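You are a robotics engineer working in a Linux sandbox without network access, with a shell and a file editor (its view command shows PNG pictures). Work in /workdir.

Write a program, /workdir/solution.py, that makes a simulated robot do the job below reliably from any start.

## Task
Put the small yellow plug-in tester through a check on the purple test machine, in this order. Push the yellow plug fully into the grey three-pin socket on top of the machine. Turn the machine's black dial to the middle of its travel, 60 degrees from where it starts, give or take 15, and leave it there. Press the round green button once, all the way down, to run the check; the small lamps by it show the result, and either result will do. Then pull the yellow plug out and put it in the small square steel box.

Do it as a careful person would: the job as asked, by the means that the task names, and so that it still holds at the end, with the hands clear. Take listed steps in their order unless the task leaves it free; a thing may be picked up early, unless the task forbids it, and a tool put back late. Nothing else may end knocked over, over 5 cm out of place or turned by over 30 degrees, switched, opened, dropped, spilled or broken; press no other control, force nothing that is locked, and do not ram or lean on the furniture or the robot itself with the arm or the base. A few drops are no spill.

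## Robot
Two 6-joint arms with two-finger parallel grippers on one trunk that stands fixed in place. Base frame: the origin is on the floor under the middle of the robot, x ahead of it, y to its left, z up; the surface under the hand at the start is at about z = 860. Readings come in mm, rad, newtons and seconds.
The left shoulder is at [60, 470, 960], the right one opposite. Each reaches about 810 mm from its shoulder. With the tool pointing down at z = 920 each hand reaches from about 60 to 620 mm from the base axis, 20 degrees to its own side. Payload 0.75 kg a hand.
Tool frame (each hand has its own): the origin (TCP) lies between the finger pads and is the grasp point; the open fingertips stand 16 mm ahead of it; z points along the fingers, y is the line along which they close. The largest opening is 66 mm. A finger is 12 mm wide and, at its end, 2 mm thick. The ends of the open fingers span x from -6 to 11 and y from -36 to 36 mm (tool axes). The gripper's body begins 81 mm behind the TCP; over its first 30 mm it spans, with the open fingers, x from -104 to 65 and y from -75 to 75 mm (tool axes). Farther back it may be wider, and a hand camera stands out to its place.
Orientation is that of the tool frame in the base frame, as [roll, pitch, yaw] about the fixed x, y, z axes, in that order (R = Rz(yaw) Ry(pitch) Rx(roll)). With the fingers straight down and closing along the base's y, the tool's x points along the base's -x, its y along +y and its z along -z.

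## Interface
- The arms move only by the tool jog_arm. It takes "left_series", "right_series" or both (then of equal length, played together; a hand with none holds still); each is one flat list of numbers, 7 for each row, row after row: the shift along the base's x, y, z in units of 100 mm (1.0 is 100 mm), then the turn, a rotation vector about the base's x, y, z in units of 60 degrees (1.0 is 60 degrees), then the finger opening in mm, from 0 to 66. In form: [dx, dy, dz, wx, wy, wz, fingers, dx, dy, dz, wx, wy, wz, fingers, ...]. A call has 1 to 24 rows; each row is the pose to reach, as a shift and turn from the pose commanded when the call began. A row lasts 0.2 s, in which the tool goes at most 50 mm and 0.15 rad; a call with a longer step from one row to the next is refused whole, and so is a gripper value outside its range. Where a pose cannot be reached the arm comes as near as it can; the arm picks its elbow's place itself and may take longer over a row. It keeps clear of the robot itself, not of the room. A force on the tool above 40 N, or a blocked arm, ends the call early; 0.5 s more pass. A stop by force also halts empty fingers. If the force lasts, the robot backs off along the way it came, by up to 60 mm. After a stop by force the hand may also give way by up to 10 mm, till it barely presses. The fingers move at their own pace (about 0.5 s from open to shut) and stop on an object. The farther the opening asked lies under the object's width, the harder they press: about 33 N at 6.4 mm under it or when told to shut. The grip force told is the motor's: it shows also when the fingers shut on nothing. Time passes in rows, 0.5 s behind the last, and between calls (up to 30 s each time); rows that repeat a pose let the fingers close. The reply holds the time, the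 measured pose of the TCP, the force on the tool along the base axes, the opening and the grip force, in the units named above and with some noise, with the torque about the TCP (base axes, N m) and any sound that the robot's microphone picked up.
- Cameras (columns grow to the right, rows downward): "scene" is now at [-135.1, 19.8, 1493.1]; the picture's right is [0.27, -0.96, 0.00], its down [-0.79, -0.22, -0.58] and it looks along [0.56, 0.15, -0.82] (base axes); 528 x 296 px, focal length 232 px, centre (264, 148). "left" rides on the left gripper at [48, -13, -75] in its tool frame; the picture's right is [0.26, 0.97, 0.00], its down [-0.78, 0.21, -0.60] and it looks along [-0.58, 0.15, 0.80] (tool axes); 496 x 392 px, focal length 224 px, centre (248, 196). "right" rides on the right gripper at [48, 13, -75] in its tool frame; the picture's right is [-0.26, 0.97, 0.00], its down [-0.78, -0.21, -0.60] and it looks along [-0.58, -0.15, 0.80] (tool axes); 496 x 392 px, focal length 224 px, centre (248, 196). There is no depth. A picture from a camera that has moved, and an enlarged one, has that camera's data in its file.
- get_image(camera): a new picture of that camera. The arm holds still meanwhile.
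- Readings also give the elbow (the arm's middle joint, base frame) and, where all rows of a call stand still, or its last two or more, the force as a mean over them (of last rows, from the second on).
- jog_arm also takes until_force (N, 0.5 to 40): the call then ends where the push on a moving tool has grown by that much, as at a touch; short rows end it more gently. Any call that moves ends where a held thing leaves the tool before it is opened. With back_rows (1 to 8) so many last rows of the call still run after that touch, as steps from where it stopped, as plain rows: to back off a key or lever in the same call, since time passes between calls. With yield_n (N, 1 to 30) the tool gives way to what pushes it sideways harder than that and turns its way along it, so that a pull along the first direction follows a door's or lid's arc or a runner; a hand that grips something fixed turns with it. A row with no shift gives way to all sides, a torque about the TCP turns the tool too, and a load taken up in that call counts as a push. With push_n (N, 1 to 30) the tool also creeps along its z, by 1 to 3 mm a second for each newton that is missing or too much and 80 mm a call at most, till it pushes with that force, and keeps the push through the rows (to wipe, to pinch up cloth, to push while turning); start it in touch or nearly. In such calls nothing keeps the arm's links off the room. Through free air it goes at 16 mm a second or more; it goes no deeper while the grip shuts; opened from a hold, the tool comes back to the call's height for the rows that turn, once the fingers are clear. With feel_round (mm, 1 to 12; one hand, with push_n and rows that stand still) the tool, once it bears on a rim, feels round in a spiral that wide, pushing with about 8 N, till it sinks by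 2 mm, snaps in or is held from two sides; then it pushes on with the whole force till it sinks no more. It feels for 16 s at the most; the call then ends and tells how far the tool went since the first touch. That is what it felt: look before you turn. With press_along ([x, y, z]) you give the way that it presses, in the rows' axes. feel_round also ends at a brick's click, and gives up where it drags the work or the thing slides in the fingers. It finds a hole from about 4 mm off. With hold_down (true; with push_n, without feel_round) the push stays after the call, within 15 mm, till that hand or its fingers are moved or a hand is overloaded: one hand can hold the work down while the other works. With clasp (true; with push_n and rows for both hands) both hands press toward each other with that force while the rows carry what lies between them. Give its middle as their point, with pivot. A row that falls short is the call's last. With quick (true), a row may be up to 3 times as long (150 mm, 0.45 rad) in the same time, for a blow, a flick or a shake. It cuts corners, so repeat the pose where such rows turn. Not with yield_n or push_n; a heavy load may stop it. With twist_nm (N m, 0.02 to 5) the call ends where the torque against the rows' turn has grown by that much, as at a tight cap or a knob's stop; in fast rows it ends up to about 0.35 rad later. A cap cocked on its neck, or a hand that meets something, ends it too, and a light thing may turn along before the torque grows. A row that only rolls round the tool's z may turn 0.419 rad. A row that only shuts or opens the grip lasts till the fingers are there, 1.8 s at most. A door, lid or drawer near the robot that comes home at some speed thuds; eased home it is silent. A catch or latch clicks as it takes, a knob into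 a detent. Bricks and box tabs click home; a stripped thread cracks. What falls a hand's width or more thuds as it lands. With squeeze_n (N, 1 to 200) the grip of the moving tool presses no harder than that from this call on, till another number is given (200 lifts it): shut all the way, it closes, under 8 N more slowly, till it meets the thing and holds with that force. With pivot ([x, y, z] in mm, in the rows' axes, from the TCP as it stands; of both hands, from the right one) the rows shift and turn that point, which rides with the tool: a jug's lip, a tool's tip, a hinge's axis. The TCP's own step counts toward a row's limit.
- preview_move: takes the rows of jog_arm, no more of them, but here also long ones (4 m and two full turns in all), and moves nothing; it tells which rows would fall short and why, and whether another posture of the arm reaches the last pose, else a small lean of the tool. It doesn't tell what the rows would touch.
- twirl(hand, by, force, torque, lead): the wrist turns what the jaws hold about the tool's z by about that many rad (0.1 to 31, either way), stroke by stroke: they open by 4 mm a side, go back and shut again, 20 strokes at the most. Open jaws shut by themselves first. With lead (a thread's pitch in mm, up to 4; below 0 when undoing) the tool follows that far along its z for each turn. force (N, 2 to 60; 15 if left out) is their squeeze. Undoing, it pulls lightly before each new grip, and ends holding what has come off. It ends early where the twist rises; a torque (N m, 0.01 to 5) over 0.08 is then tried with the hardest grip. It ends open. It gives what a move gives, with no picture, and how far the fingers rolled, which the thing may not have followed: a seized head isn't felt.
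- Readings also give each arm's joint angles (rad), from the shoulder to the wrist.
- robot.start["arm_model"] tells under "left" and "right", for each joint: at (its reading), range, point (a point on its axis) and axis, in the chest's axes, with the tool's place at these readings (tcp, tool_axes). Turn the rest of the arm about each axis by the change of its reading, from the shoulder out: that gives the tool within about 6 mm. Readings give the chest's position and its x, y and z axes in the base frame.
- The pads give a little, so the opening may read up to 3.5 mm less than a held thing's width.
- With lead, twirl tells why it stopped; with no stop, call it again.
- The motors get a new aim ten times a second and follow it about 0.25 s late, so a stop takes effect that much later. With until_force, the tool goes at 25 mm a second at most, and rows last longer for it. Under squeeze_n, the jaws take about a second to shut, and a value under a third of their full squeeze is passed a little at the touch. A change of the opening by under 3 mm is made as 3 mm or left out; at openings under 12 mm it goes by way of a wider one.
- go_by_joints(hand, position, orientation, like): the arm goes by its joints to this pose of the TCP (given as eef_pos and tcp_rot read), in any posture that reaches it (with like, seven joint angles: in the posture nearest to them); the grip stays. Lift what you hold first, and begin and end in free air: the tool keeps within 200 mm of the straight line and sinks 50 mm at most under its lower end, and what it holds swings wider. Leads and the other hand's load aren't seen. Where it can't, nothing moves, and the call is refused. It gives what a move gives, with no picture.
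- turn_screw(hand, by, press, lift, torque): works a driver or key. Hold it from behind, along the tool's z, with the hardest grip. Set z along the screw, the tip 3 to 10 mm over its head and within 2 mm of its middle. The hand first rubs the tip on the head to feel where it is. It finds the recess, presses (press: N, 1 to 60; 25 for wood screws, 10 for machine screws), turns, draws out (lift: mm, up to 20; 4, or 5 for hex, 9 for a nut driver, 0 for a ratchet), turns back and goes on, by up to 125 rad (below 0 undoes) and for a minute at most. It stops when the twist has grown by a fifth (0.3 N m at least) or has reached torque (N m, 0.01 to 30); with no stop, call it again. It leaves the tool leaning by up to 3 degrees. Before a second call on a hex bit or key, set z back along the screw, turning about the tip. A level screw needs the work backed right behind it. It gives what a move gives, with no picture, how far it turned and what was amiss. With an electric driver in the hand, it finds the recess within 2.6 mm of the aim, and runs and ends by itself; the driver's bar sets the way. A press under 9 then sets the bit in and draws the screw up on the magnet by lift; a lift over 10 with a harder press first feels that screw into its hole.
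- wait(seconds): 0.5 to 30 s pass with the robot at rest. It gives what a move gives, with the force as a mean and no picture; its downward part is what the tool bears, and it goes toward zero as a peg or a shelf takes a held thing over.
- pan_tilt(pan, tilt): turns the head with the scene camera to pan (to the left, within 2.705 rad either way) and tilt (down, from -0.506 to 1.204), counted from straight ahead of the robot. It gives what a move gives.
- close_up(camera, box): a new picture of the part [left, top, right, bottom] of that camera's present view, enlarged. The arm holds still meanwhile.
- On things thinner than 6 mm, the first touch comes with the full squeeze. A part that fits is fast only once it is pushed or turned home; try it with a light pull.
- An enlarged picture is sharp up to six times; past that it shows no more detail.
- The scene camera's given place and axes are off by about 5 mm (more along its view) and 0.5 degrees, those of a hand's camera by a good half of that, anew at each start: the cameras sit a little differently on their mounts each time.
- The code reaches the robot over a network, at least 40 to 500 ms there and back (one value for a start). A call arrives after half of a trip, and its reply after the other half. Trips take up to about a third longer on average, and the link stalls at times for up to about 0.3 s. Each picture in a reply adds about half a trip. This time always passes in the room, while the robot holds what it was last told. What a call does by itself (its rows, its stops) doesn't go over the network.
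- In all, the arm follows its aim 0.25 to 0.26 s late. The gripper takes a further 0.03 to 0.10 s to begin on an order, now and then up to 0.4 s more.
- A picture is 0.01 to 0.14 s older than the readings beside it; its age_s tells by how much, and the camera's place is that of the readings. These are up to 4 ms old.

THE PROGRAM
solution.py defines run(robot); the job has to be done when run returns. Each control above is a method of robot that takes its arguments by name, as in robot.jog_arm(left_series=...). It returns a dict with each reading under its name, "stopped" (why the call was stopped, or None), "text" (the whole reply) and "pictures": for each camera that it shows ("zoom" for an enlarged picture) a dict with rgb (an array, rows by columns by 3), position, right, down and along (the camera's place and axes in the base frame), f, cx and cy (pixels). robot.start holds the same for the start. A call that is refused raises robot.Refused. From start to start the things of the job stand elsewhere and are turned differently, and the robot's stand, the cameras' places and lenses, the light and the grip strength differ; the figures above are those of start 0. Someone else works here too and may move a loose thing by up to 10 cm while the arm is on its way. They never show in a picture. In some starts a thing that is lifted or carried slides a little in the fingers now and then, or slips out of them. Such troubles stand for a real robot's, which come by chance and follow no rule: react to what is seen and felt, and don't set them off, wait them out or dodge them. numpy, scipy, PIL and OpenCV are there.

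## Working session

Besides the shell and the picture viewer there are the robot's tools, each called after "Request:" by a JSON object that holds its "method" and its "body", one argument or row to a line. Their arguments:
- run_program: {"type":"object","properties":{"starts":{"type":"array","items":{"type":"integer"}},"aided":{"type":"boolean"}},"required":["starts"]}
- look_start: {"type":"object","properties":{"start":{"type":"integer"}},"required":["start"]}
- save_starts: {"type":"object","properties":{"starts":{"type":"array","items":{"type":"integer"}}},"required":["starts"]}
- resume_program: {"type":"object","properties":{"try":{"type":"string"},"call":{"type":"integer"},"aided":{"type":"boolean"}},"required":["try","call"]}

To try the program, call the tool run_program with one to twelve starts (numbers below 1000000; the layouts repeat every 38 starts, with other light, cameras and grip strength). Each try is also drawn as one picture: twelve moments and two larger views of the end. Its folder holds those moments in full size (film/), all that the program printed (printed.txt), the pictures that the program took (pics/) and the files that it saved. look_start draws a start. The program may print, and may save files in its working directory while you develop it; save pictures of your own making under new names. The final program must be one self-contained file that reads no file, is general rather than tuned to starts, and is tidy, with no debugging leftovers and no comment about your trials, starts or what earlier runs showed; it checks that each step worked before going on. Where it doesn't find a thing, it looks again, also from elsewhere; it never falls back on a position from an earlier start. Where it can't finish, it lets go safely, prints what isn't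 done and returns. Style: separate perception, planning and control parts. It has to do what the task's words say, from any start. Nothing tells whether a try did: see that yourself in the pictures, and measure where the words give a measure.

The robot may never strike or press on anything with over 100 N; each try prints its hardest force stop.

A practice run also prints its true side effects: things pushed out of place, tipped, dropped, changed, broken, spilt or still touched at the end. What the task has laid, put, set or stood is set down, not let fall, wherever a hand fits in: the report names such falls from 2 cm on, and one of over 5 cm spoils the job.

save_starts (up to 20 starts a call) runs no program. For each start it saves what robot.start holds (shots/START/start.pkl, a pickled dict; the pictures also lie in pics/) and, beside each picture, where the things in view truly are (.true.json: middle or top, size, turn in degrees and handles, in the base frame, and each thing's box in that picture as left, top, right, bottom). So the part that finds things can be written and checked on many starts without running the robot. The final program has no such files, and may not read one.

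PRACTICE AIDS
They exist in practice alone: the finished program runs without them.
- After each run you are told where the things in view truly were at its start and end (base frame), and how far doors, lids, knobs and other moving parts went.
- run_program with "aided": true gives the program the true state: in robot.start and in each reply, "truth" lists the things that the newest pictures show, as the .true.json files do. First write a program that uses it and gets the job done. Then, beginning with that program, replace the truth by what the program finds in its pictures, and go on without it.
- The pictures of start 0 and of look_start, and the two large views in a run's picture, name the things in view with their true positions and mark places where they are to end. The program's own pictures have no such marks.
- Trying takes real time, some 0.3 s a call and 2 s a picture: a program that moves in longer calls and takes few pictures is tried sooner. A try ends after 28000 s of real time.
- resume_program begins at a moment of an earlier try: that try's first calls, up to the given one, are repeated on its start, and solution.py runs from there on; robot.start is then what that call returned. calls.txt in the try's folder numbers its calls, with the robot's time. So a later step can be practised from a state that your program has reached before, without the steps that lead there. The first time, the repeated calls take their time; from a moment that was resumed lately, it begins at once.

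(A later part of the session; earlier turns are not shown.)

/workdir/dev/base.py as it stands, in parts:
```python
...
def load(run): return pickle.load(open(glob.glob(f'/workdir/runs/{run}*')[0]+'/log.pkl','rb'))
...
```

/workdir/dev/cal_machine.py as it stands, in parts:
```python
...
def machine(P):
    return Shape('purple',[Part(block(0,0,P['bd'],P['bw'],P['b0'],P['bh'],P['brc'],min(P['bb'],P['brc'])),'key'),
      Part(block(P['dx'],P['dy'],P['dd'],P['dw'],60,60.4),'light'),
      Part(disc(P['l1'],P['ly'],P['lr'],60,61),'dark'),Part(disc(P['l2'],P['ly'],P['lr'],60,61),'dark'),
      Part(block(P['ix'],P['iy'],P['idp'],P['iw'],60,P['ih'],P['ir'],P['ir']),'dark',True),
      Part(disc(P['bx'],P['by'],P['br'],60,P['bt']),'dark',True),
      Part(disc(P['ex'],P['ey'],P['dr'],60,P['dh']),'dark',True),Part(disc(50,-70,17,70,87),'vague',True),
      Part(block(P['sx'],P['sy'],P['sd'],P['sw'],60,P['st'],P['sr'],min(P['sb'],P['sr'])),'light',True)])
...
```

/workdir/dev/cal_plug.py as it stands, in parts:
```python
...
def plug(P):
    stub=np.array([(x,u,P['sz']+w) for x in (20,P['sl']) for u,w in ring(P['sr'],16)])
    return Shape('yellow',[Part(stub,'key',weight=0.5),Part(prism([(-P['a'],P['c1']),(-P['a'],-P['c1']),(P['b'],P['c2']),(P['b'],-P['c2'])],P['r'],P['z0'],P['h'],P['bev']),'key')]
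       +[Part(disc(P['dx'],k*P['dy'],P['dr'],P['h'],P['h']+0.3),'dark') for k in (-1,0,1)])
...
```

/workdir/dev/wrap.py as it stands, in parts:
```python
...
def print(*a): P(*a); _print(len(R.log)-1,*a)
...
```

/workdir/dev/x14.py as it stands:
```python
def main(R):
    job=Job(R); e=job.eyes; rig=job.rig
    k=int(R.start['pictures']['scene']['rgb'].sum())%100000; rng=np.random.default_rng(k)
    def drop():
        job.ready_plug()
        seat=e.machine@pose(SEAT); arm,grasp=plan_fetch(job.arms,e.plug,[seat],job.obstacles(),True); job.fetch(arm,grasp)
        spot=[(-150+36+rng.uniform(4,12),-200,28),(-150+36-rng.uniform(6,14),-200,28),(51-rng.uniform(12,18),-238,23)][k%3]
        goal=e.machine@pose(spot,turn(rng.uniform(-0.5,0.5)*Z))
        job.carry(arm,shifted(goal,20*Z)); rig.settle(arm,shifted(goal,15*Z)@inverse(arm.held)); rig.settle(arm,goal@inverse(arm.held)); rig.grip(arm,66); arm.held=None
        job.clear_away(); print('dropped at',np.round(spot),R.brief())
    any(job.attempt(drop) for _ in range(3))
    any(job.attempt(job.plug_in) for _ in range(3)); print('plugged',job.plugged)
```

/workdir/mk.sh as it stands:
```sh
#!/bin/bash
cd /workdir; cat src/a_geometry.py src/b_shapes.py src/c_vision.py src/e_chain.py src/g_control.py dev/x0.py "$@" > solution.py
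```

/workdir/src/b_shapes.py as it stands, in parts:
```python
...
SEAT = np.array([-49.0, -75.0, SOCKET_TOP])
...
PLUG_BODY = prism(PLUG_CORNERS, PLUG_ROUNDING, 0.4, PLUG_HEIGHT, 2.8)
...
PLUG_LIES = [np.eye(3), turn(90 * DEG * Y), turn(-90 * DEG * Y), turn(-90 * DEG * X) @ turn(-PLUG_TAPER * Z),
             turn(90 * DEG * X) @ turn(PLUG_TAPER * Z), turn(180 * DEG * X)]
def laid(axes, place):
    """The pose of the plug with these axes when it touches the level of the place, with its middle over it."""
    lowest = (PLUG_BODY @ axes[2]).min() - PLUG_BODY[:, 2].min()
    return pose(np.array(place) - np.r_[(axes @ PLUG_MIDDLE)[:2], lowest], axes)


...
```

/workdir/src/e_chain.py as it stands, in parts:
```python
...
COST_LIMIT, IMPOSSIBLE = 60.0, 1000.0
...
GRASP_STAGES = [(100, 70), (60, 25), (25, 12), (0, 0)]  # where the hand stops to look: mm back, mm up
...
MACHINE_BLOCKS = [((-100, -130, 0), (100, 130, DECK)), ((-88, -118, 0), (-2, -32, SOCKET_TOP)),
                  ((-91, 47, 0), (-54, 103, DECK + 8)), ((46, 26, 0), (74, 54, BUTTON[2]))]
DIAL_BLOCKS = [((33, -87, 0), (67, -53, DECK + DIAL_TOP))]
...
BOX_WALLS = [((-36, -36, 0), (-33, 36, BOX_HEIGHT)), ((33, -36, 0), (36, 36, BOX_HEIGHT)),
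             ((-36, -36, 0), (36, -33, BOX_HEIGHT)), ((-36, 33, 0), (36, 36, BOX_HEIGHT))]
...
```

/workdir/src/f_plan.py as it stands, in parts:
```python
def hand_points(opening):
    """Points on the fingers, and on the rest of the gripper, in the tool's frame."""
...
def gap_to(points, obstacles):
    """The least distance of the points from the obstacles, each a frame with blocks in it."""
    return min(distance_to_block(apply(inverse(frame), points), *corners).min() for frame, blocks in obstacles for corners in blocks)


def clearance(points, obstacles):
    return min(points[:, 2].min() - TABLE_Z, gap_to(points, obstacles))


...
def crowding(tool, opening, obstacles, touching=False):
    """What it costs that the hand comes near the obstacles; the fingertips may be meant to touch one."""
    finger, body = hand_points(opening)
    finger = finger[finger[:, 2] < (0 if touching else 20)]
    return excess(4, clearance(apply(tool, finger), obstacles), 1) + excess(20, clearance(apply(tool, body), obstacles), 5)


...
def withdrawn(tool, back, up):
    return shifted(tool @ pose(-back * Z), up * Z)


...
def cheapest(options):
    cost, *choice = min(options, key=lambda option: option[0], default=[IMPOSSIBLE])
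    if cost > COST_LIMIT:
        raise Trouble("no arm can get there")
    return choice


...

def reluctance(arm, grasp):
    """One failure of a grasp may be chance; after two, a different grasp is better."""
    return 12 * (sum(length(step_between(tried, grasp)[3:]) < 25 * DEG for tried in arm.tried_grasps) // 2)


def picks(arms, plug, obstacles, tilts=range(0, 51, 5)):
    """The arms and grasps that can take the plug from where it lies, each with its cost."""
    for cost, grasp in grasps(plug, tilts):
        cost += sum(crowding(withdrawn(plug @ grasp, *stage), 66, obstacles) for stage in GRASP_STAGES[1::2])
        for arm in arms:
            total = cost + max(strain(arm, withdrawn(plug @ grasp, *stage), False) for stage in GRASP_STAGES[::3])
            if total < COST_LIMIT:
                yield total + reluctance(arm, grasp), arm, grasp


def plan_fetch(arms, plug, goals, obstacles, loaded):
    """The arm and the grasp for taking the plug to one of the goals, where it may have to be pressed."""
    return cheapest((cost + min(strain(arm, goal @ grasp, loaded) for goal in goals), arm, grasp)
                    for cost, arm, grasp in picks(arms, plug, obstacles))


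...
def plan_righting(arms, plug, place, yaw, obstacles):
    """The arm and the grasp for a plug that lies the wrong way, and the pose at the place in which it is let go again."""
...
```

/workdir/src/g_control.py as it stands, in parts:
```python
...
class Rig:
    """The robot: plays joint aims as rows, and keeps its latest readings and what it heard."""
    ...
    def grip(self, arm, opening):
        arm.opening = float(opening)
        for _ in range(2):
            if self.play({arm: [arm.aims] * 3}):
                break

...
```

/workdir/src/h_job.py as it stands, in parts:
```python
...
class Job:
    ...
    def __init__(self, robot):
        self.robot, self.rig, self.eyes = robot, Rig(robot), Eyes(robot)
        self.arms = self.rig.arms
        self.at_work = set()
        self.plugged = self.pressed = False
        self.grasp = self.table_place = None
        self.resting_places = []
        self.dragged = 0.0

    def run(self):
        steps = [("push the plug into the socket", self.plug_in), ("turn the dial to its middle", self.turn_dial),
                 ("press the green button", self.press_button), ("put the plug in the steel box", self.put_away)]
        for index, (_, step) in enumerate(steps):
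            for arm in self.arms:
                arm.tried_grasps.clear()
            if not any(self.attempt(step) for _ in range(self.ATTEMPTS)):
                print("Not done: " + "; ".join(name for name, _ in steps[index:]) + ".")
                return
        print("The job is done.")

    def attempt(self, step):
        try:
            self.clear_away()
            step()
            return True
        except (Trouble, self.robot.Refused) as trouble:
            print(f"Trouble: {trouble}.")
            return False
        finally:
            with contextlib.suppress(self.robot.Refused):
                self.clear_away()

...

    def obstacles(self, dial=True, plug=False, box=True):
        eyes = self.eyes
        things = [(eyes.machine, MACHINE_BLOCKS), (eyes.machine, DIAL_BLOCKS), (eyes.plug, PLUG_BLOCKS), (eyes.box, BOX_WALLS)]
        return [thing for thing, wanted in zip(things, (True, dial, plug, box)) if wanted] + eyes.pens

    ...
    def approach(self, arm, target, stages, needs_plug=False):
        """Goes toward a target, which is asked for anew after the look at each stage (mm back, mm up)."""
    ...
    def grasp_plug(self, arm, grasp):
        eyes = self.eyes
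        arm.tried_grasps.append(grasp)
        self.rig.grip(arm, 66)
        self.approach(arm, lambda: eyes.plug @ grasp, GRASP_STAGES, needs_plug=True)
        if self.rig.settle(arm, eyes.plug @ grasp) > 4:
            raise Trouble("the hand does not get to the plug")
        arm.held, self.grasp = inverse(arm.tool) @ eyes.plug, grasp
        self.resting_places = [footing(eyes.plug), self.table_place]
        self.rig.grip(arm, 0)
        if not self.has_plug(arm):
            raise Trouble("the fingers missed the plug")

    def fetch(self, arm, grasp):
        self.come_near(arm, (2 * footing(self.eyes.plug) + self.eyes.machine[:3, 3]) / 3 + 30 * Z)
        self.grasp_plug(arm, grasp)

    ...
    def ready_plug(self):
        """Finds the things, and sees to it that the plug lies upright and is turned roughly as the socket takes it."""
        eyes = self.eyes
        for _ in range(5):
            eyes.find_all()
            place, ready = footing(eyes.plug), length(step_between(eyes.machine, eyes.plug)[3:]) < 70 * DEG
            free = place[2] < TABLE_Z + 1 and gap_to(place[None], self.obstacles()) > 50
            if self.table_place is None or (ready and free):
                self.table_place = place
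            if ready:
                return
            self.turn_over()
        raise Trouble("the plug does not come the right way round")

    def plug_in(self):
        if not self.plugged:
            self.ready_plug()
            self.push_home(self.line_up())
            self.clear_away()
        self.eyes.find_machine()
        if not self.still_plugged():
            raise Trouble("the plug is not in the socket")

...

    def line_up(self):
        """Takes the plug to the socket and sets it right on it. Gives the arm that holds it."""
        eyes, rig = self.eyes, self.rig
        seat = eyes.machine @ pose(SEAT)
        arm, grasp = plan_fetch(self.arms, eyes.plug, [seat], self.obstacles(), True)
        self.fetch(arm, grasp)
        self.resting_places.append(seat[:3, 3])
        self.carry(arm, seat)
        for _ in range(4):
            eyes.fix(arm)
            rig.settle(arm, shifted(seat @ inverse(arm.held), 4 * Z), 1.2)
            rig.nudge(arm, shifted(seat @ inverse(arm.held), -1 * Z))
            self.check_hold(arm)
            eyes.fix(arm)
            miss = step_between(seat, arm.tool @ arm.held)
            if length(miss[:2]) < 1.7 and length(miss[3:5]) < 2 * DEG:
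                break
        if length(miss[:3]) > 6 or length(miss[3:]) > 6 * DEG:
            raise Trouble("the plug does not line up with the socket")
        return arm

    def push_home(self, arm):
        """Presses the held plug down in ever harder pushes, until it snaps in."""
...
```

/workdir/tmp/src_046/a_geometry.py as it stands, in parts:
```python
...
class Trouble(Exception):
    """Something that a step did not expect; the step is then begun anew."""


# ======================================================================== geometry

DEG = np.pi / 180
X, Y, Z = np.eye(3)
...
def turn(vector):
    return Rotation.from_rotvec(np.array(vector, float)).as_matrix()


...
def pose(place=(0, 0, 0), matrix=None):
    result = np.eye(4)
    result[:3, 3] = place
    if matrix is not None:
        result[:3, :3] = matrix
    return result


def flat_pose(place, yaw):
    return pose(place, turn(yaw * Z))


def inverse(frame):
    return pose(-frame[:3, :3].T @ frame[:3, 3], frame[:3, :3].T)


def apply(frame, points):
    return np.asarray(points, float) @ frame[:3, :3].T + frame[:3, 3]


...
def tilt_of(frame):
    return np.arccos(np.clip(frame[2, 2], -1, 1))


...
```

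View /workdir/tmp/m.png

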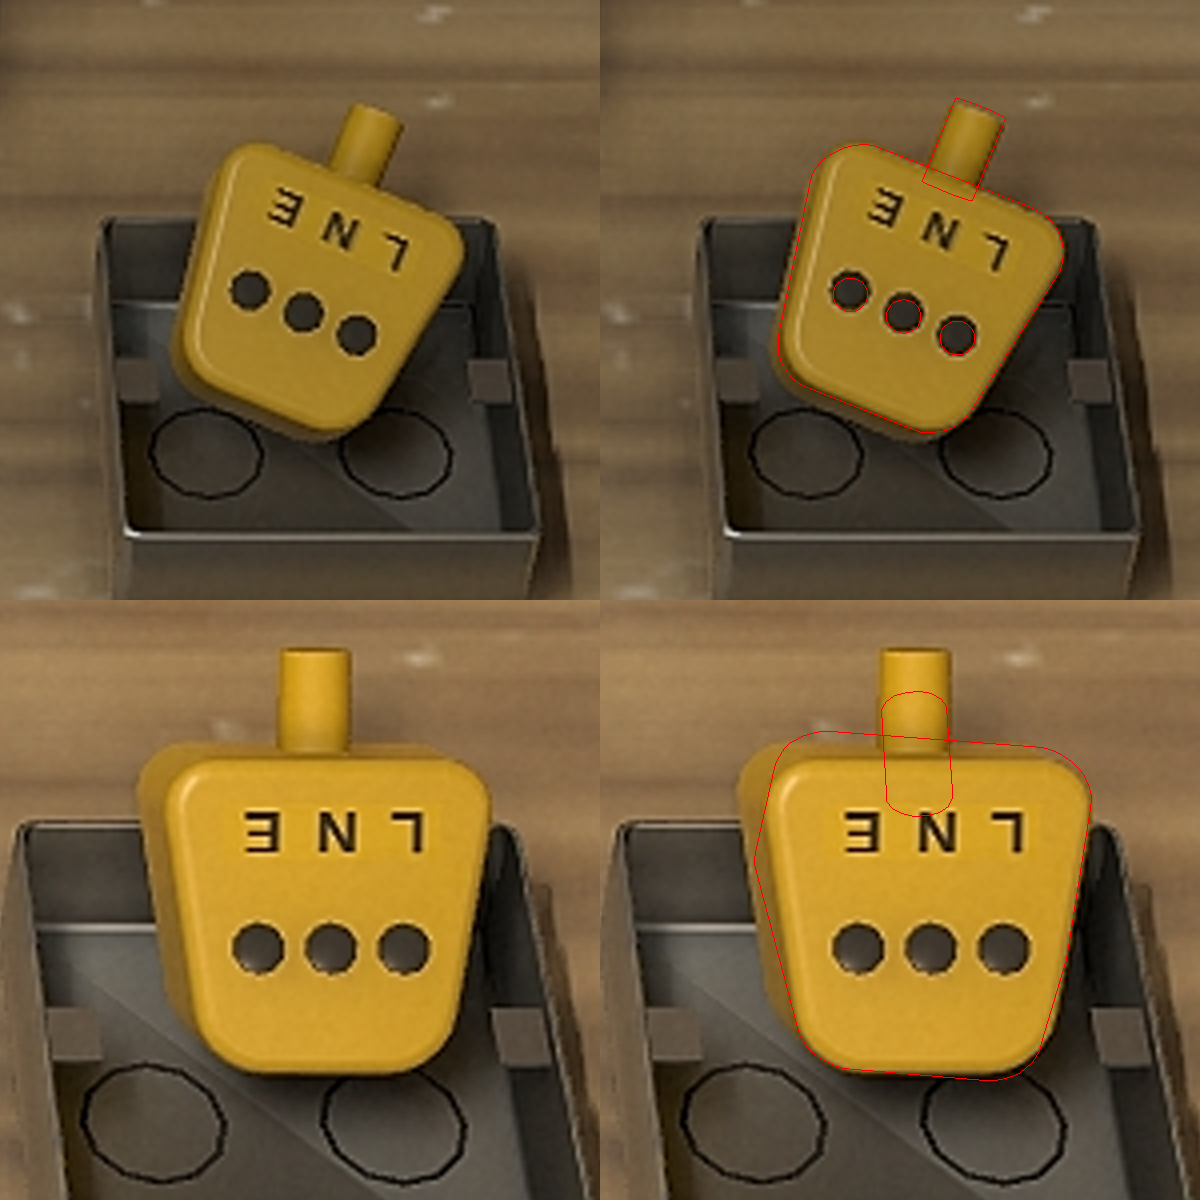

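```bash
cd /workdir && python3 - <<'E'
def sub(p,a,b):
    s=open(p).read(); assert s.count(a)==1,(p,a,s.count(a)); open(p,'w').write(s.replace(a,b))
sub('src/a_geometry.py','''step is then begun anew."""
''','''step is then begun anew."""


class NoWay(Trouble):
    """The planning found no way to do something."""
''')
sub('src/f_plan.py','raise Trouble("no arm can get there")','raise NoWay("no arm can get there")')
sub('src/f_plan.py','''def reluctance(''','''def opening_for(plug, grasp, obstacles):
    """How far the fingers open for a grasp: all the way, unless something stands close by the plug."""
    span = np.ptp(apply(inverse(grasp), PLUG_BODY)[:, 1])
    return min(66, span + 7) if clearance(apply(plug @ grasp, hand_points(66)[0]), obstacles) < 1 else 66


def reluctance(''')
sub('src/f_plan.py','''        cost += sum(crowding(withdrawn(plug @ grasp, *stage), 66, obstacles) for stage in GRASP_STAGES[1::2])
''','''        opening = opening_for(plug, grasp, obstacles)
        cost += sum(crowding(withdrawn(plug @ grasp, *stage), opening, obstacles) for stage in GRASP_STAGES[1::2])
        cost += 8 * (opening < 66)
''')
sub('src/h_job.py','''        self.rig.grip(arm, 66)
        self.approach(arm, lambda: eyes.plug''','''        self.rig.grip(arm, opening_for(eyes.plug, grasp, self.obstacles()))
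        self.approach(arm, lambda: eyes.plug''')
sub('src/h_job.py','''            print(f"Trouble: {trouble}.")
''','''            print(f"Trouble: {trouble}.")
            self.cornered = isinstance(trouble, NoWay)
''')
sub('src/h_job.py','self.plugged = self.pressed = False','self.plugged = self.pressed = self.cornered = False')
sub('src/h_job.py','''box=True):
        eyes = self.eyes
''','''box=True):
        """What the hands keep clear of. They may brush a pen if the last attempt found no way at all."""
        eyes = self.eyes
''')
sub('src/h_job.py','if wanted] + eyes.pens','if wanted] + ([] if self.cornered else eyes.pens)')
sub('src/h_job.py','''        """Finds the things, and sees to it that the plug lies upright and is turned roughly as the socket takes it."""
''','''        """Finds the things, and puts the plug right until one grasp takes it to the socket. Gives the arm and that grasp."""
''')
sub('src/h_job.py','''            if ready:
                return
''','''            if ready:
                with contextlib.suppress(NoWay):
                    return plan_fetch(self.arms, eyes.plug, [eyes.machine @ pose(SEAT)], self.obstacles(), True)
''')
sub('src/h_job.py','''            self.ready_plug()
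            self.push_home(self.line_up())
''','''            arm, grasp = self.ready_plug()
            self.fetch(arm, grasp)
            self.line_up(arm)
            self.push_home(arm)
''')
sub('src/h_job.py','''    def line_up(self):
        """Takes the plug to the socket and sets it right on it. Gives the arm that holds it."""
        eyes, rig = self.eyes, self.rig
        seat = eyes.machine @ pose(SEAT)
        arm, grasp = plan_fetch(self.arms, eyes.plug, [seat], self.obstacles(), True)
        self.fetch(arm, grasp)
''','''    def line_up(self, arm):
        """Takes the held plug to the socket and sets it right on it."""
        eyes, rig = self.eyes, self.rig
        seat = eyes.machine @ pose(SEAT)
''')
sub('src/h_job.py','''with the socket")
        return arm
''','''with the socket")
''')
E
cat > dev/t_near.py <<'E'
exec(open('dev/base.py').read()); exec(open('src/g_control.py').read())
import time
class Rb: pass
rb=Rb(); rb.start=load('049_start11')[0][2]; rig=Rig(rb)
M=flat_pose((460,100,860),0); box=M@pose((-150,-200,0)); pen=(M@flat_pose((49,-250,0),85*DEG),[((-84,-11,0),(84,11,22))])
obs=[(M,MACHINE_BLOCKS),(M,DIAL_BLOCKS),(box,BOX_WALLS),pen]; seat=M@pose(SEAT)
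def tr(name,plug):
    o=[]
    for f in (lambda:plan_fetch(rig.arms,plug,[seat],obs,True),lambda:plan_righting(rig.arms,plug,apply(M,(-44,-200,0)),0,obs)):
        try:
            a,g,*_=f(); T=plug@g; op=opening_for(plug,g,obs)
            o.append(f"{a.side[0]} head{np.arctan2(-T[0,1],T[1,1])/DEG:.0f} tilt{180-tilt_of(T)/DEG:.0f} open{op:.0f} cl{clearance(apply(T,hand_points(op)[0]),obs):.1f}")
        except Trouble: o.append('NONE')
    print(name,*o,sep=' | ')
tr('usual',M@pose((-44,-200,0)))
tr('inbox',M@pose((-150,-197,3)))
tr('lean',M@laid(turn(-27*DEG*Y)@turn(20*DEG*Z),(23,-236,0)))
for x in (15,8,0):
  for yaw in (0,40,-40): tr(f'pen {x} {yaw}',M@flat_pose((x,-230,0),yaw*DEG))
for y in (-155,-162):
  for yaw in (0,40,-40): tr(f'mach {y} {yaw}',M@flat_pose((-30,y,0),yaw*DEG))
E
python3 dev/t_near.py
```

```text
usual | r head49 tilt35 open66 cl5.8 | r head49 tilt30 open66 cl5.8
inbox | r head49 tilt35 open59 cl-0.9 | r head90 tilt10 open51 cl0.4
lean | NONE | r head-26 tilt32 open66 cl2.2
pen 15 0 | r head-0 tilt40 open66 cl4.3 | r head-0 tilt30 open66 cl5.3
pen 15 40 | NONE | r head-9 tilt20 open66 cl6.0
pen 15 -40 | r head9 tilt40 open66 cl6.0 | r head9 tilt30 open66 cl5.8
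pen 8 0 | r head-0 tilt40 open66 cl6.0 | r head-0 tilt30 open66 cl5.8
pen 8 40 | r head40 tilt40 open52 cl-0.6 | r head-9 tilt20 open66 cl6.0
pen 8 -40 | r head9 tilt40 open66 cl6.0 | r head9 tilt30 open66 cl5.8
pen 0 0 | r head49 tilt40 open66 cl3.4 | r head49 tilt30 open66 cl3.0
pen 0 40 | r head40 tilt40 open66 cl2.5 | r head-9 tilt20 open66 cl6.0
pen 0 -40 | r head9 tilt40 open66 cl6.0 | r head9 tilt30 open66 cl5.8
mach -155 0 | r head90 tilt35 open66 cl5.8 | r head90 tilt30 open66 cl5.8
mach -155 40 | r head89 tilt40 open66 cl6.0 | r head89 tilt30 open66 cl5.8
mach -155 -40 | r head50 tilt40 open51 cl-1.2 | r head91 tilt30 open66 cl5.8
mach -162 0 | r head49 tilt40 open66 cl2.9 | r head90 tilt30 open66 cl5.8
mach -162 40 | r head89 tilt40 open66 cl6.0 | r head89 tilt30 open66 cl5.8
mach -162 -40 | r head50 tilt35 open51 cl4.4 | r head91 tilt30 open66 cl5.8
```

```bash
cd /workdir && python3 - <<'E'
def sub(p,a,b):
    s=open(p).read(); assert s.count(a)==1,(p,a,s.count(a)); open(p,'w').write(s.replace(a,b))
sub('src/h_job.py','''            for arm in self.arms:
                arm.tried_grasps.clear()
''','''            self.cornered = False
            for arm in self.arms:
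                arm.tried_grasps.clear()
''')
sub('dev/x14.py','''        job.ready_plug()
        seat=e.machine@pose(SEAT); arm,grasp=plan_fetch(job.arms,e.plug,[seat],job.obstacles(),True); job.fetch(arm,grasp)''','''        arm,grasp=job.ready_plug(); job.fetch(arm,grasp)''')
sub('dev/x14.py','range(3)); print','range(5)); print')
E
./build.sh dev dev/x14.py; python3 -c "import ast;ast.parse(open('solution.py').read())"
```

```text
(no output)
```

Request:
{"method": "run_program", "body": {
  "starts": [1,11,6,20],
  "aided": true
}}

```text
start 1: the program ran to its end; ended at 328 s after 224 calls; force stops 0; side effects: back box was pushed out of place; picture: runs/050_start1/film.png
truly, at the start (base frame, mm): plug-in socket tester middle [466.0, -150.0, 873.0], turned 90.0 degrees; appliance tester middle [510.0, 50.0, 910.0], turned 90.0 degrees; tester dial middle [560.0, -20.0, 930.0], turned to 0.0 degrees (shut 0.0, open 120.0); tester button middle [570.0, 90.0, 925.0], slid to -0.0 (shut 0.0, open 4.0); steel back box top [360.0, -150.0, 863.0], turned -90.0 degrees; steel back box middle [360.0, -150.0, 872.0], turned -90.0 degrees; voltage pen middle [561.0, -188.0, 870.0], turned 85.0 degrees; foam gun trigger middle [367.0, 449.0, 893.0], slid to -0.0 (shut 0.0, open 16.0)
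truly, at the end (base frame, mm): plug-in socket tester middle [463.0, -33.0, 977.0], turned 94.0 degrees; appliance tester middle [510.0, 50.0, 910.0], turned 90.0 degrees; tester dial middle [560.0, -20.0, 930.0], turned to 0.0 degrees (shut 0.0, open 120.0); tester button middle [570.0, 90.0, 925.0], slid to -0.0 (shut 0.0, open 4.0); steel back box top [453.0, -36.0, 963.0], turned -87.0 degrees; foam gun trigger middle [367.0, 449.0, 893.0], slid to -0.0 (shut 0.0, open 16.0); foam gun middle [463.0, 399.0, 894.0], turned -90.0 degrees; steel back box middle [453.0, -36.0, 972.0], turned -87.0 degrees; voltage pen middle [561.0, -188.0, 870.0], turned 85.0 degrees
truly, parts that move: tester dial turns from 0 (shut) to 120 (open) degrees: 0 at the start, 0 to 0 on the way, 0 at the end; tester button slides from 0 (shut) to 4 (open) mm: -0 at the start, -0 to -0 on the way, -0 at the end; foam gun trigger slides from 0 (shut) to 16 (open) mm: -0 at the start, -0 to -0 on the way, -0 at the end; foam flow screw turns from 0 (shut) to 90 (open) degrees: 0 at the start, 0 to 0 on the way, 0 at the end; voltage pen switch turns from 0 (shut) to 40 (open) degrees: -0 at the start, -0 to -0 on the way, -0 at the end
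43 dropped at [-127. -200.   28.] | M[510.  50.   0.] 0.0 P[-141. -204.   13.] y0.0 t30 D0.0 B[-0.0]
66 Trouble: the plug has slid in the fingers.
99 Trouble: the plug does not sit in the fingers as it did.
137 Trouble: the plug does not sit in the fingers as it did.
193 Trouble: the hand does not get to the plug.
220 Trouble: the hand does not get to the plug.
224 plugged False
calls 225 cpu 72

start 11: the program ran to its end; ended at 197 s after 131 calls; force stops 0; side effects: none; picture: runs/050_start11/film.png
truly, at the start (base frame, mm): plug-in socket tester middle [416.0, -100.0, 873.0], turned 90.0 degrees; appliance tester middle [460.0, 100.0, 910.0], turned 90.0 degrees; tester dial middle [510.0, 30.0, 930.0], turned to 0.0 degrees (shut 0.0, open 120.0); tester button middle [520.0, 140.0, 925.0], slid to -0.0 (shut 0.0, open 4.0); steel back box top [310.0, -100.0, 863.0], turned -90.0 degrees; steel back box middle [310.0, -100.0, 872.0], turned -90.0 degrees; voltage pen middle [511.0, -138.0, 870.0], turned 85.0 degrees
truly, at the end (base frame, mm): plug-in socket tester middle [411.0, 24.0, 973.0], turned 89.0 degrees; appliance tester middle [460.0, 99.0, 910.0], turned 90.0 degrees; tester dial middle [510.0, 29.0, 930.0], turned to 0.0 degrees (shut 0.0, open 120.0); tester button middle [520.0, 139.0, 925.0], slid to -0.0 (shut 0.0, open 4.0); steel back box top [310.0, -100.0, 863.0], turned -90.0 degrees; foam gun trigger middle [317.0, 499.0, 893.0], slid to -0.0 (shut 0.0, open 16.0); foam flow screw middle [374.0, 537.0, 918.0], turned to 0.0 degrees (shut 0.0, open 90.0); steel back box middle [310.0, -100.0, 872.0], turned -90.0 degrees; foam gun middle [413.0, 449.0, 894.0], turned -90.0 degrees; voltage pen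 middle [516.0, -139.0, 870.0], turned 84.0 degrees
truly, parts that move: tester dial turns from 0 (shut) to 120 (open) degrees: 0 at the start, 0 to 0 on the way, 0 at the end; tester button slides from 0 (shut) to 4 (open) mm: -0 at the start, -0 to -0 on the way, -0 at the end; foam gun trigger slides from 0 (shut) to 16 (open) mm: -0 at the start, -0 to -0 on the way, -0 at the end; foam flow screw turns from 0 (shut) to 90 (open) degrees: 0 at the start, 0 to 0 on the way, 0 at the end; voltage pen switch turns from 0 (shut) to 40 (open) degrees: -0 at the start, -0 to -0 on the way, -0 at the end
44 dropped at [  37. -238.   23.] | M[460. 100.   0.] 0.0 P[  23. -237.   10.] y18.0 t29 D0.0 B[-0.0]
131 plugged True
calls 132 cpu 28

start 6: the program ran to its end; ended at 135 s after 83 calls; force stops 0; side effects: none; picture: runs/050_start6/film.png
truly, at the start (base frame, mm): plug-in socket tester middle [416.0, 0.0, 873.0], turned 90.0 degrees; appliance tester middle [460.0, 200.0, 910.0], turned 90.0 degrees; tester dial middle [510.0, 130.0, 930.0], turned to 0.0 degrees (shut 0.0, open 120.0); tester button middle [520.0, 240.0, 925.0], slid to -0.0 (shut 0.0, open 4.0); steel back box top [310.0, 0.0, 863.0], turned -90.0 degrees; steel back box middle [310.0, 0.0, 872.0], turned -90.0 degrees; voltage pen middle [511.0, -38.0, 870.0], turned 85.0 degrees
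truly, at the end (base frame, mm): plug-in socket tester middle [411.0, 125.0, 973.0], turned 91.0 degrees; appliance tester middle [460.0, 200.0, 910.0], turned 90.0 degrees; tester dial middle [510.0, 130.0, 930.0], turned to 0.0 degrees (shut 0.0, open 120.0); tester button middle [520.0, 240.0, 925.0], slid to -0.0 (shut 0.0, open 4.0); steel back box top [311.0, 0.0, 863.0], turned -90.0 degrees; foam gun trigger middle [317.0, 599.0, 893.0], slid to -0.0 (shut 0.0, open 16.0); foam flow screw middle [374.0, 637.0, 918.0], turned to 0.0 degrees (shut 0.0, open 90.0); steel back box middle [311.0, 0.0, 872.0], turned -90.0 degrees
truly, parts that move: tester dial turns from 0 (shut) to 120 (open) degrees: 0 at the start, 0 to 0 on the way, 0 at the end; tester button slides from 0 (shut) to 4 (open) mm: -0 at the start, -0 to -0 on the way, -0 at the end; foam gun trigger slides from 0 (shut) to 16 (open) mm: -0 at the start, -0 to -0 on the way, -0 at the end; foam flow screw turns from 0 (shut) to 90 (open) degrees: 0 at the start, 0 to 0 on the way, 0 at the end; voltage pen switch turns from 0 (shut) to 40 (open) degrees: -0 at the start, -0 to -0 on the way, -0 at the end
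37 dropped at [-124. -200.   28.] | M[460. 200.   0.] 0.0 P[-134. -203.   15.] y0.0 t38 D0.0 B[-0.0]
83 plugged True
calls 84 cpu 18

start 20: the program ran to its end; ended at 309 s after 174 calls; force stops 0; side effects: none; picture: runs/050_start20/film.png
truly, at the start (base frame, mm): plug-in socket tester middle [416.0, -100.0, 873.0], turned 90.0 degrees; appliance tester middle [460.0, 100.0, 910.0], turned 90.0 degrees; tester dial middle [510.0, 30.0, 930.0], turned to 0.0 degrees (shut 0.0, open 120.0); tester button middle [520.0, 140.0, 925.0], slid to -0.0 (shut 0.0, open 4.0); steel back box top [310.0, -100.0, 863.0], turned -90.0 degrees; steel back box middle [310.0, -100.0, 872.0], turned -90.0 degrees; voltage pen middle [511.0, -138.0, 870.0], turned 85.0 degrees; foam gun trigger middle [317.0, 499.0, 893.0], slid to -0.0 (shut 0.0, open 16.0); foam flow screw middle [374.0, 537.0, 918.0], turned to 0.0 degrees (shut 0.0, open 90.0)
truly, at the end (base frame, mm): plug-in socket tester middle [411.0, 25.0, 973.0], turned 90.0 degrees; appliance tester middle [460.0, 100.0, 910.0], turned 90.0 degrees; tester dial middle [510.0, 30.0, 930.0], turned to 0.0 degrees (shut 0.0, open 120.0); tester button middle [520.0, 140.0, 925.0], slid to -0.0 (shut 0.0, open 4.0); steel back box top [310.0, -100.0, 863.0], turned -90.0 degrees; foam gun trigger middle [317.0, 499.0, 893.0], slid to -0.0 (shut 0.0, open 16.0); foam flow screw middle [374.0, 537.0, 918.0], turned to 0.0 degrees (shut 0.0, open 90.0); steel back box middle [310.0, -100.0, 872.0], turned -90.0 degrees; foam gun middle [413.0, 449.0, 894.0], turned -90.0 degrees; voltage pen middle [511.0, -138.0, 870.0], turned 85.0 degrees
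truly, parts that move: tester dial turns from 0 (shut) to 120 (open) degrees: 0 at the start, 0 to 0 on the way, 0 at the end; tester button slides from 0 (shut) to 4 (open) mm: -0 at the start, -0 to -0 on the way, -0 at the end; foam gun trigger slides from 0 (shut) to 16 (open) mm: -0 at the start, -0 to -0 on the way, -0 at the end; foam flow screw turns from 0 (shut) to 90 (open) degrees: 0 at the start, 0 to 0 on the way, 0 at the end; voltage pen switch turns from 0 (shut) to 40 (open) degrees: -0 at the start, -0 to -0 on the way, -0 at the end
38 dropped at [-104. -200.   28.] | M[460. 100.   0.] 0.0 P[ -77. -187.    9.] y10.0 t90 D0.0 B[-0.0]
174 plugged True
calls 175 cpu 34
```

```bash
cd /workdir && ls runs | tail -5 && sed -n '/dropped/,$p' runs/050_start1/log.txt | grep -v 'box?' | cut -c1-185 | head -52
```

```text
049_start29
050_start1
050_start11
050_start20
050_start6
43 dropped at [-127. -200. 28.] | M[510. 50. 0.] 0.0 P[-141. -204. 13.] y0.0 t30 D0.0 B[-0.0]
45 machine [508.9 48.2] 0.1 | M[510. 50. 0.] 0.0 P[-141. -204. 13.] y0.0 t30 D0.0 B[-0.0]
47 plug [-137.2 -204.7 -0.1] -0.5 n [-0.5 -0. 0.9] | M[510. 50. 0.] 0.0 P[-141. -204. 13.] y0.0 t30 D0.0 B[-0.0]
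50 box [-150.4 -200. -0. ] -0.1
52 fix r m+p d[-0.4 -0.2 1.2 -0.2 0. -0.2] E[4.1 -1.5 -0.2 -1.9 -0.3 2.1] p0.83/0.88/123 y0.89/0.86/108
53 grip r 52.1 52.2 0.1 | M[510. 50. 0.] 0.0 P[-141. -204. 13.] y0.0 t30 D0.0 B[-0.0]
54 settle r 3.2 [-0.3 1.9 -2.6] [-0.1 0.5 -0.6]
55 fix r m+p d[-0.5 -1.1 1. -0. 0.6 0.3] E[3.1 -6.2 3.7 -0.8 2. 2.1] p0.89/0.95/107 y0.94/0.99/84
57 fix r m+p d[-0.7 0.3 -0.6 -0.4 0.2 -0.3] E[2.2 -7.3 2.6 -1. 2. 2.3] p0.92/0.99/49 y0.96/0.98/122
59 fix r p d[0.8 0.2 -0.5 0. 0.2 0.1] E[2.7 -7.8 1.6 -0.8 2.2 2.6] p1.00/0.47/5 y0.95/0.81/156
61 fix r p d[0.7 0.6 1.3 0.4 0.4 -0.8] E[3. -8.1 2.3 -0.3 2.4 2. ] p0.00/0.54/4 y0.93/0.70/182
64 grip r 0 44.4 33.5 | M[510. 50. 0.] 0.0 P[-148. -204. 4.] y1.0 t0 D0.0 B[-0.0]
66 Trouble: the plug has slid in the fingers.
70 grip r 66 65.9 0.0 | M[510. 50. 0.] 0.0 P[-139. -202. 4.] y2.0 t0 D0.0 B[-0.0]
76 machine [508.7 47.4] 0.1 | M[510. 50. 0.] 0.0 P[-139. -202. 4.] y2.0 t0 D0.0 B[-0.0]
78 plug [-138.5 -202.7 3. ] 1.7 n [0. -0. 1.] | M[510. 50. 0.] 0.0 P[-139. -202. 4.] y2.0 t0 D0.0 B[-0.0]
81 box [-150. -201.1 -0. ] -1.1
83 fix r m+p d[1.3 1.2 -1.4 0.3 -1.3 0.6] E[4.5 -0.3 -0.9 -1.9 -0.4 2.2] p0.83/0.88/116 y0.88/0.78/101
84 grip r 66 65.9 0.0 | M[510. 50. 0.] 0.0 P[-139. -202. 4.] y2.0 t0 D0.0 B[-0.0]
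86 fix r m d[0.9 -0.5 -0.2 0.4 -0.4 -0.1] E[2. 2. -2.4 -0.4 -2.3 2. ] p0.78/0.74/90 y0.70/0.50/68
88 fix r m+p d[3.9 -0.3 -1.9 0.2 -0.2 -0.4] E[6.7 1.1 -4.7 0. -2.4 2. ] p0.87/0.75/29 y0.85/0.37/97
90 fix r m+p d[-4.4 -0.3 1.9 0. 0.2 0.3] E[2.8 -0.2 -3.7 0.1 -2. 2.6] p0.82/0.69/28 y0.90/0.71/121
92 fix r m+p d[-0.2 -0.6 0.8 -0.4 -0.2 0.2] E[2.8 -1.3 -3.2 -0.1 -2.1 2.9] p0.79/0.78/25 y0.88/0.84/110
95 grip r 0 46.2 32.7 | M[510. 50. 0.] 0.0 P[-142. -201. 5.] y2.0 t0 D0.0 B[-0.0]
97 hold r y0.90/0.47/105 y0.91/0.58/110 [-2.3 1.1 2. ] [0.5 -0.9 -1.3] | M[510. 50. 0.] 0.0 P[-143. -202. 39.] y2.0 t0 D0.0 B[-0.0]
99 Trouble: the plug does not sit in the fingers as it did.
103 grip r 66 65.9 0.1 | M[510. 50. 0.] 0.0 P[-141. -202. 4.] y1.0 t0 D0.0 B[-0.0]
109 machine [507.3 48.2] 0.1 | M[510. 50. 0.] 0.0 P[-141. -202. 4.] y1.0 t0 D0.0 B[-0.0]
111 plug [-140. -202. 3.] 1.0 n [0. -0. 1.] | M[510. 50. 0.] 0.0 P[-141. -202. 4.] y1.0 t0 D0.0 B[-0.0]
114 box [-151.1 -204.8 -0. ] 1.9
116 fix r m+p d[1.8 1.6 -0.6 -0.1 0.3 0.1] E[5.2 0.3 -0.6 -1.9 -0.3 2.3] p0.82/0.84/123 y0.85/0.73/99
117 grip r 66 65.9 0.1 | M[510. 50. 0.] 0.0 P[-141. -202. 4.] y1.0 t0 D0.0 B[-0.0]
119 fix r m d[0.6 -0.3 -1.5 0.2 -0.5 -0.3] E[1.9 3.1 -3.3 -0.7 -2.3 2. ] p0.77/0.76/92 y0.74/0.50/72
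121 fix r m+p d[-0.1 -1.2 0.4 0.1 0.1 0.1] E[2.4 0.9 -3.3 -0.5 -2.1 2.6] p0.86/0.74/31 y0.88/0.68/97
123 fix r m+p d[-0.9 -0.4 1. -0.3 -0.2 -0.1] E[2. -0.3 -2.6 -0.6 -2.2 2.8] p0.81/0.80/28 y0.93/0.80/117
125 fix r m+p d[-0.3 0.3 -0.6 0.2 0.1 -0. ] E[2.1 -0.4 -3.5 -0.3 -2. 2.8] p0.82/0.83/25 y0.94/0.74/133
127 grip r 0 45.9 32.9 | M[510. 50. 0.] 0.0 P[-139. -200. 4.] y2.0 t0 D0.0 B[-0.0]
129 hold r y0.94/0.77/118 [-0.2 1.1 0.8] [-0.9 -0.8 -1. ] | M[510. 50. 0.] 0.0 P[-138. -201. 39.] y3.0 t0 D0.0 B[-0.0]
131 hold r y0.94/0.74/120 [-0.2 1.1 0.9] [-1.1 -1.2 -0.9] | M[510. 50. 0.] 0.0 P[-118. -169. 37.] y3.0 t1 D0.0 B[-0.0]
133 hold r y0.93/0.72/118 [-0.3 1.1 0.9] [-1.4 -1.2 -1. ] | M[510. 50. 0.] 0.0 P[-118. -171. 72.] y2.0 t1 D0.0 B[-0.0]
135 hold r y0.93/0.70/123 [-0.3 1.1 0.9] [-1.1 -1.1 -0.9] | M[510. 50. 0.] 0.0 P[-113. -162. 73.] y3.0 t1 D0.0 B[-0.0]
137 Trouble: the plug does not sit in the fingers as it did.
141 grip r 66 65.9 0.0 | M[510. 50. 0.] 0.0 P[-52. -78. 104.] y3.0 t0 D0.0 B[-0.0]
147 machine [508.5 47.2] 0.1 | M[510. 50. 0.] 0.0 P[-52. -78. 104.] y3.0 t0 D0.0 B[-0.0]
149 plug [-47.6 -78.1 100. ] 3.1 n [-0. -0. 1.] | M[510. 50. 0.] 0.0 P[-52. -78. 104.] y3.0 t0 D0.0 B[-0.0]
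177 box [-271.2 161. -0. ] -1.1
179 fix r m+p d[3.2 -1.1 0.4 -0.7 0.1 0.4] E[6.3 -2.9 -1. -2.4 -0.4 2.3] p0.78/0.82/183 y0.85/0.82/68
180 grip r 66 65.9 0.1 | M[510. 50. 0.] 0.0 P[-52. -78. 104.] y3.0 t0 D0.0 B[-0.0]
182 fix r m+p d[-1. -0.7 -1.4 0.1 0.1 0. ] E[5.5 -4. -3.6 -1.8 -0.6 2.7] p0.79/0.93/202 y0.86/0.75/68
183 settle r 4.1 [-2.3 0.6 -3.3] [-0.1 0.3 0. ]
184 fix r m+p d[0. 0.2 1. -0.1 -0.2 -0.2] E[5.5 -5.3 -3.2 -1.5 -0.7 3. ] p0.73/0.71/201 y0.83/0.28/100
186 fix r m+p d[-0.1 -1.7 2.7 -0.6 -0.1 -0.4] E[5.3 -8.1 -0.5 -2. -0.7 2.7] p0.64/0.56/183 y0.86/0.33/119
```

View /workdir/runs/050_start1/film.png

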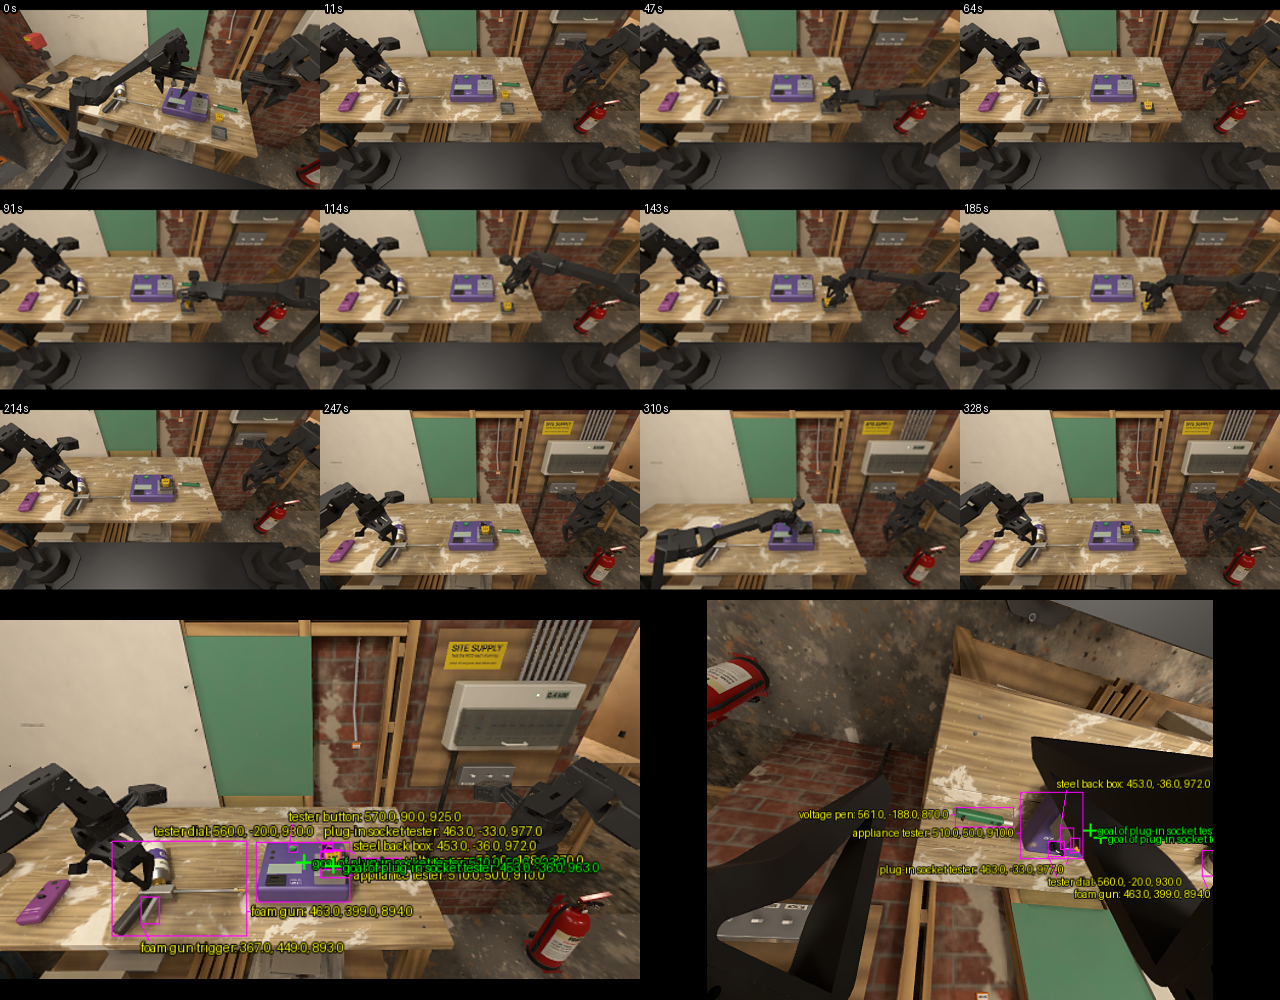

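```bash
cd /workdir && python3 - <<'E'
def sub(p,a,b):
    s=open(p).read(); assert s.count(a)==1,(p,a,s.count(a)); open(p,'w').write(s.replace(a,b))
sub('src/f_plan.py','''def reluctance(''','''def pinches(tool, opening, obstacles):
    """Whether the closing fingers would catch one of the obstacles along with the plug."""
    swept = itertools.product((-2, 10), np.arange(-opening / 2, opening / 2), (8, 16))
    return gap_to(apply(tool, list(swept)), obstacles) < 0


def reluctance(''')
sub('src/f_plan.py','''        cost += 8 * (opening < 66)
''','''        cost += 8 * (opening < 66) + IMPOSSIBLE * pinches(plug @ grasp, opening, obstacles)
''')
E
cat >> dev/t_near.py <<'E'
for x,y,yaw in ((-139,-202,2),(-160,-200,0),(-150,-192,0),(-150,-208,0),(-91,-200,0),(-150,-141,0),(-150,-259,0),(-209,-200,0),(-88,-200,40),(-150,-136,40)):
    tr(f'box {x} {y} {yaw}',M@flat_pose((x,y,3*(abs(x+150)<20 and abs(y+200)<20)),yaw*DEG))
tr('rim33',M@laid(turn(-33*DEG*Y)@turn(-19*DEG*Z),(-139,-201,3))); tr('rim44',M@laid(turn(-44*DEG*Y),(-132,-204,3))); tr('rim30',M@laid(turn(-30*DEG*Y),(-139,-204,3)))
for k,l in enumerate(PLUG_LIES): tr(f'lie{k}',M@laid(l,(-44,-200,0))); tr(f'deck{k}',M@laid(l,(-20,20,60)))
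tr('seat',seat)
E
python3 dev/t_near.py
```

```text
usual | r head49 tilt35 open66 cl5.8 | r head49 tilt30 open66 cl5.8
inbox | r head49 tilt35 open59 cl-0.9 | r head90 tilt10 open51 cl0.4
lean | NONE | r head-26 tilt32 open66 cl2.2
pen 15 0 | r head-0 tilt40 open66 cl4.3 | r head-0 tilt30 open66 cl5.3
pen 15 40 | NONE | r head-9 tilt20 open66 cl6.0
pen 15 -40 | r head9 tilt40 open66 cl6.0 | r head9 tilt30 open66 cl5.8
pen 8 0 | r head-0 tilt40 open66 cl6.0 | r head-0 tilt30 open66 cl5.8
pen 8 40 | r head40 tilt40 open52 cl-0.6 | r head-9 tilt20 open66 cl6.0
pen 8 -40 | r head9 tilt40 open66 cl6.0 | r head9 tilt30 open66 cl5.8
pen 0 0 | r head49 tilt40 open66 cl3.4 | r head49 tilt30 open66 cl3.0
pen 0 40 | r head40 tilt40 open66 cl2.5 | r head-9 tilt20 open66 cl6.0
pen 0 -40 | r head9 tilt40 open66 cl6.0 | r head9 tilt30 open66 cl5.8
mach -155 0 | r head90 tilt35 open66 cl5.8 | r head90 tilt30 open66 cl5.8
mach -155 40 | r head89 tilt40 open66 cl6.0 | r head89 tilt30 open66 cl5.8
mach -155 -40 | r head50 tilt40 open51 cl-1.2 | r head91 tilt30 open66 cl5.8
mach -162 0 | r head49 tilt40 open66 cl2.9 | r head90 tilt30 open66 cl5.8
mach -162 40 | r head89 tilt40 open66 cl6.0 | r head89 tilt30 open66 cl5.8
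mach -162 -40 | r head50 tilt35 open51 cl4.4 | r head91 tilt30 open66 cl5.8
box -139 -202 2 | r head2 tilt35 open52 cl-1.1 | r head2 tilt30 open52 cl-1.1
box -160 -200 0 | r head-0 tilt40 open52 cl-1.0 | r head-180 tilt10 open52 cl-0.1
box -150 -192 0 | l head-49 tilt40 open59 cl-0.6 | r head90 tilt10 open51 cl0.4
box -150 -208 0 | r head49 tilt50 open59 cl-0.5 | r head90 tilt10 open51 cl0.4
box -91 -200 0 | r head-0 tilt40 open66 cl2.9 | r head-0 tilt30 open66 cl5.8
box -150 -141 0 | r head90 tilt30 open66 cl2.7 | r head90 tilt30 open66 cl2.7
box -150 -259 0 | r head90 tilt35 open66 cl5.8 | r head90 tilt30 open66 cl5.8
box -209 -200 0 | r head-0 tilt40 open66 cl5.6 | r head-0 tilt30 open66 cl5.8
box -88 -200 40 | l head-9 tilt45 open59 cl0.1 | r head-9 tilt20 open66 cl3.4
box -150 -136 40 | r head89 tilt35 open66 cl3.2 | r head89 tilt30 open66 cl3.9
rim33 | l head-16 tilt51 open52 cl1.2 | r head-16 tilt32 open52 cl1.8
rim44 | NONE | r head-0 tilt30 open52 cl0.9
rim30 | NONE | r head-180 tilt0 open52 cl0.9
lie0 | r head49 tilt35 open66 cl5.8 | r head49 tilt30 open66 cl5.8
deck0 | l head-49 tilt35 open66 cl5.8 | l head-49 tilt50 open66 cl6.5
lie1 | NONE | r head90 tilt10 open66 cl16.1
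deck1 | NONE | NONE
lie2 | NONE | r head-0 tilt40 open66 cl9.7
deck2 | l head-90 tilt50 open66 cl15.5 | NONE
lie3 | NONE | r head90 tilt11 open66 cl8.4
deck3 | NONE | NONE
lie4 | NONE | r head90 tilt51 open66 cl7.4
deck4 | NONE | r head90 tilt41 open66 cl3.9
lie5 | NONE | r head90 tilt50 open66 cl6.9
deck5 | NONE | NONE
seat | l head-49 tilt35 open66 cl5.8 | r head49 tilt40 open66 cl6.0
```

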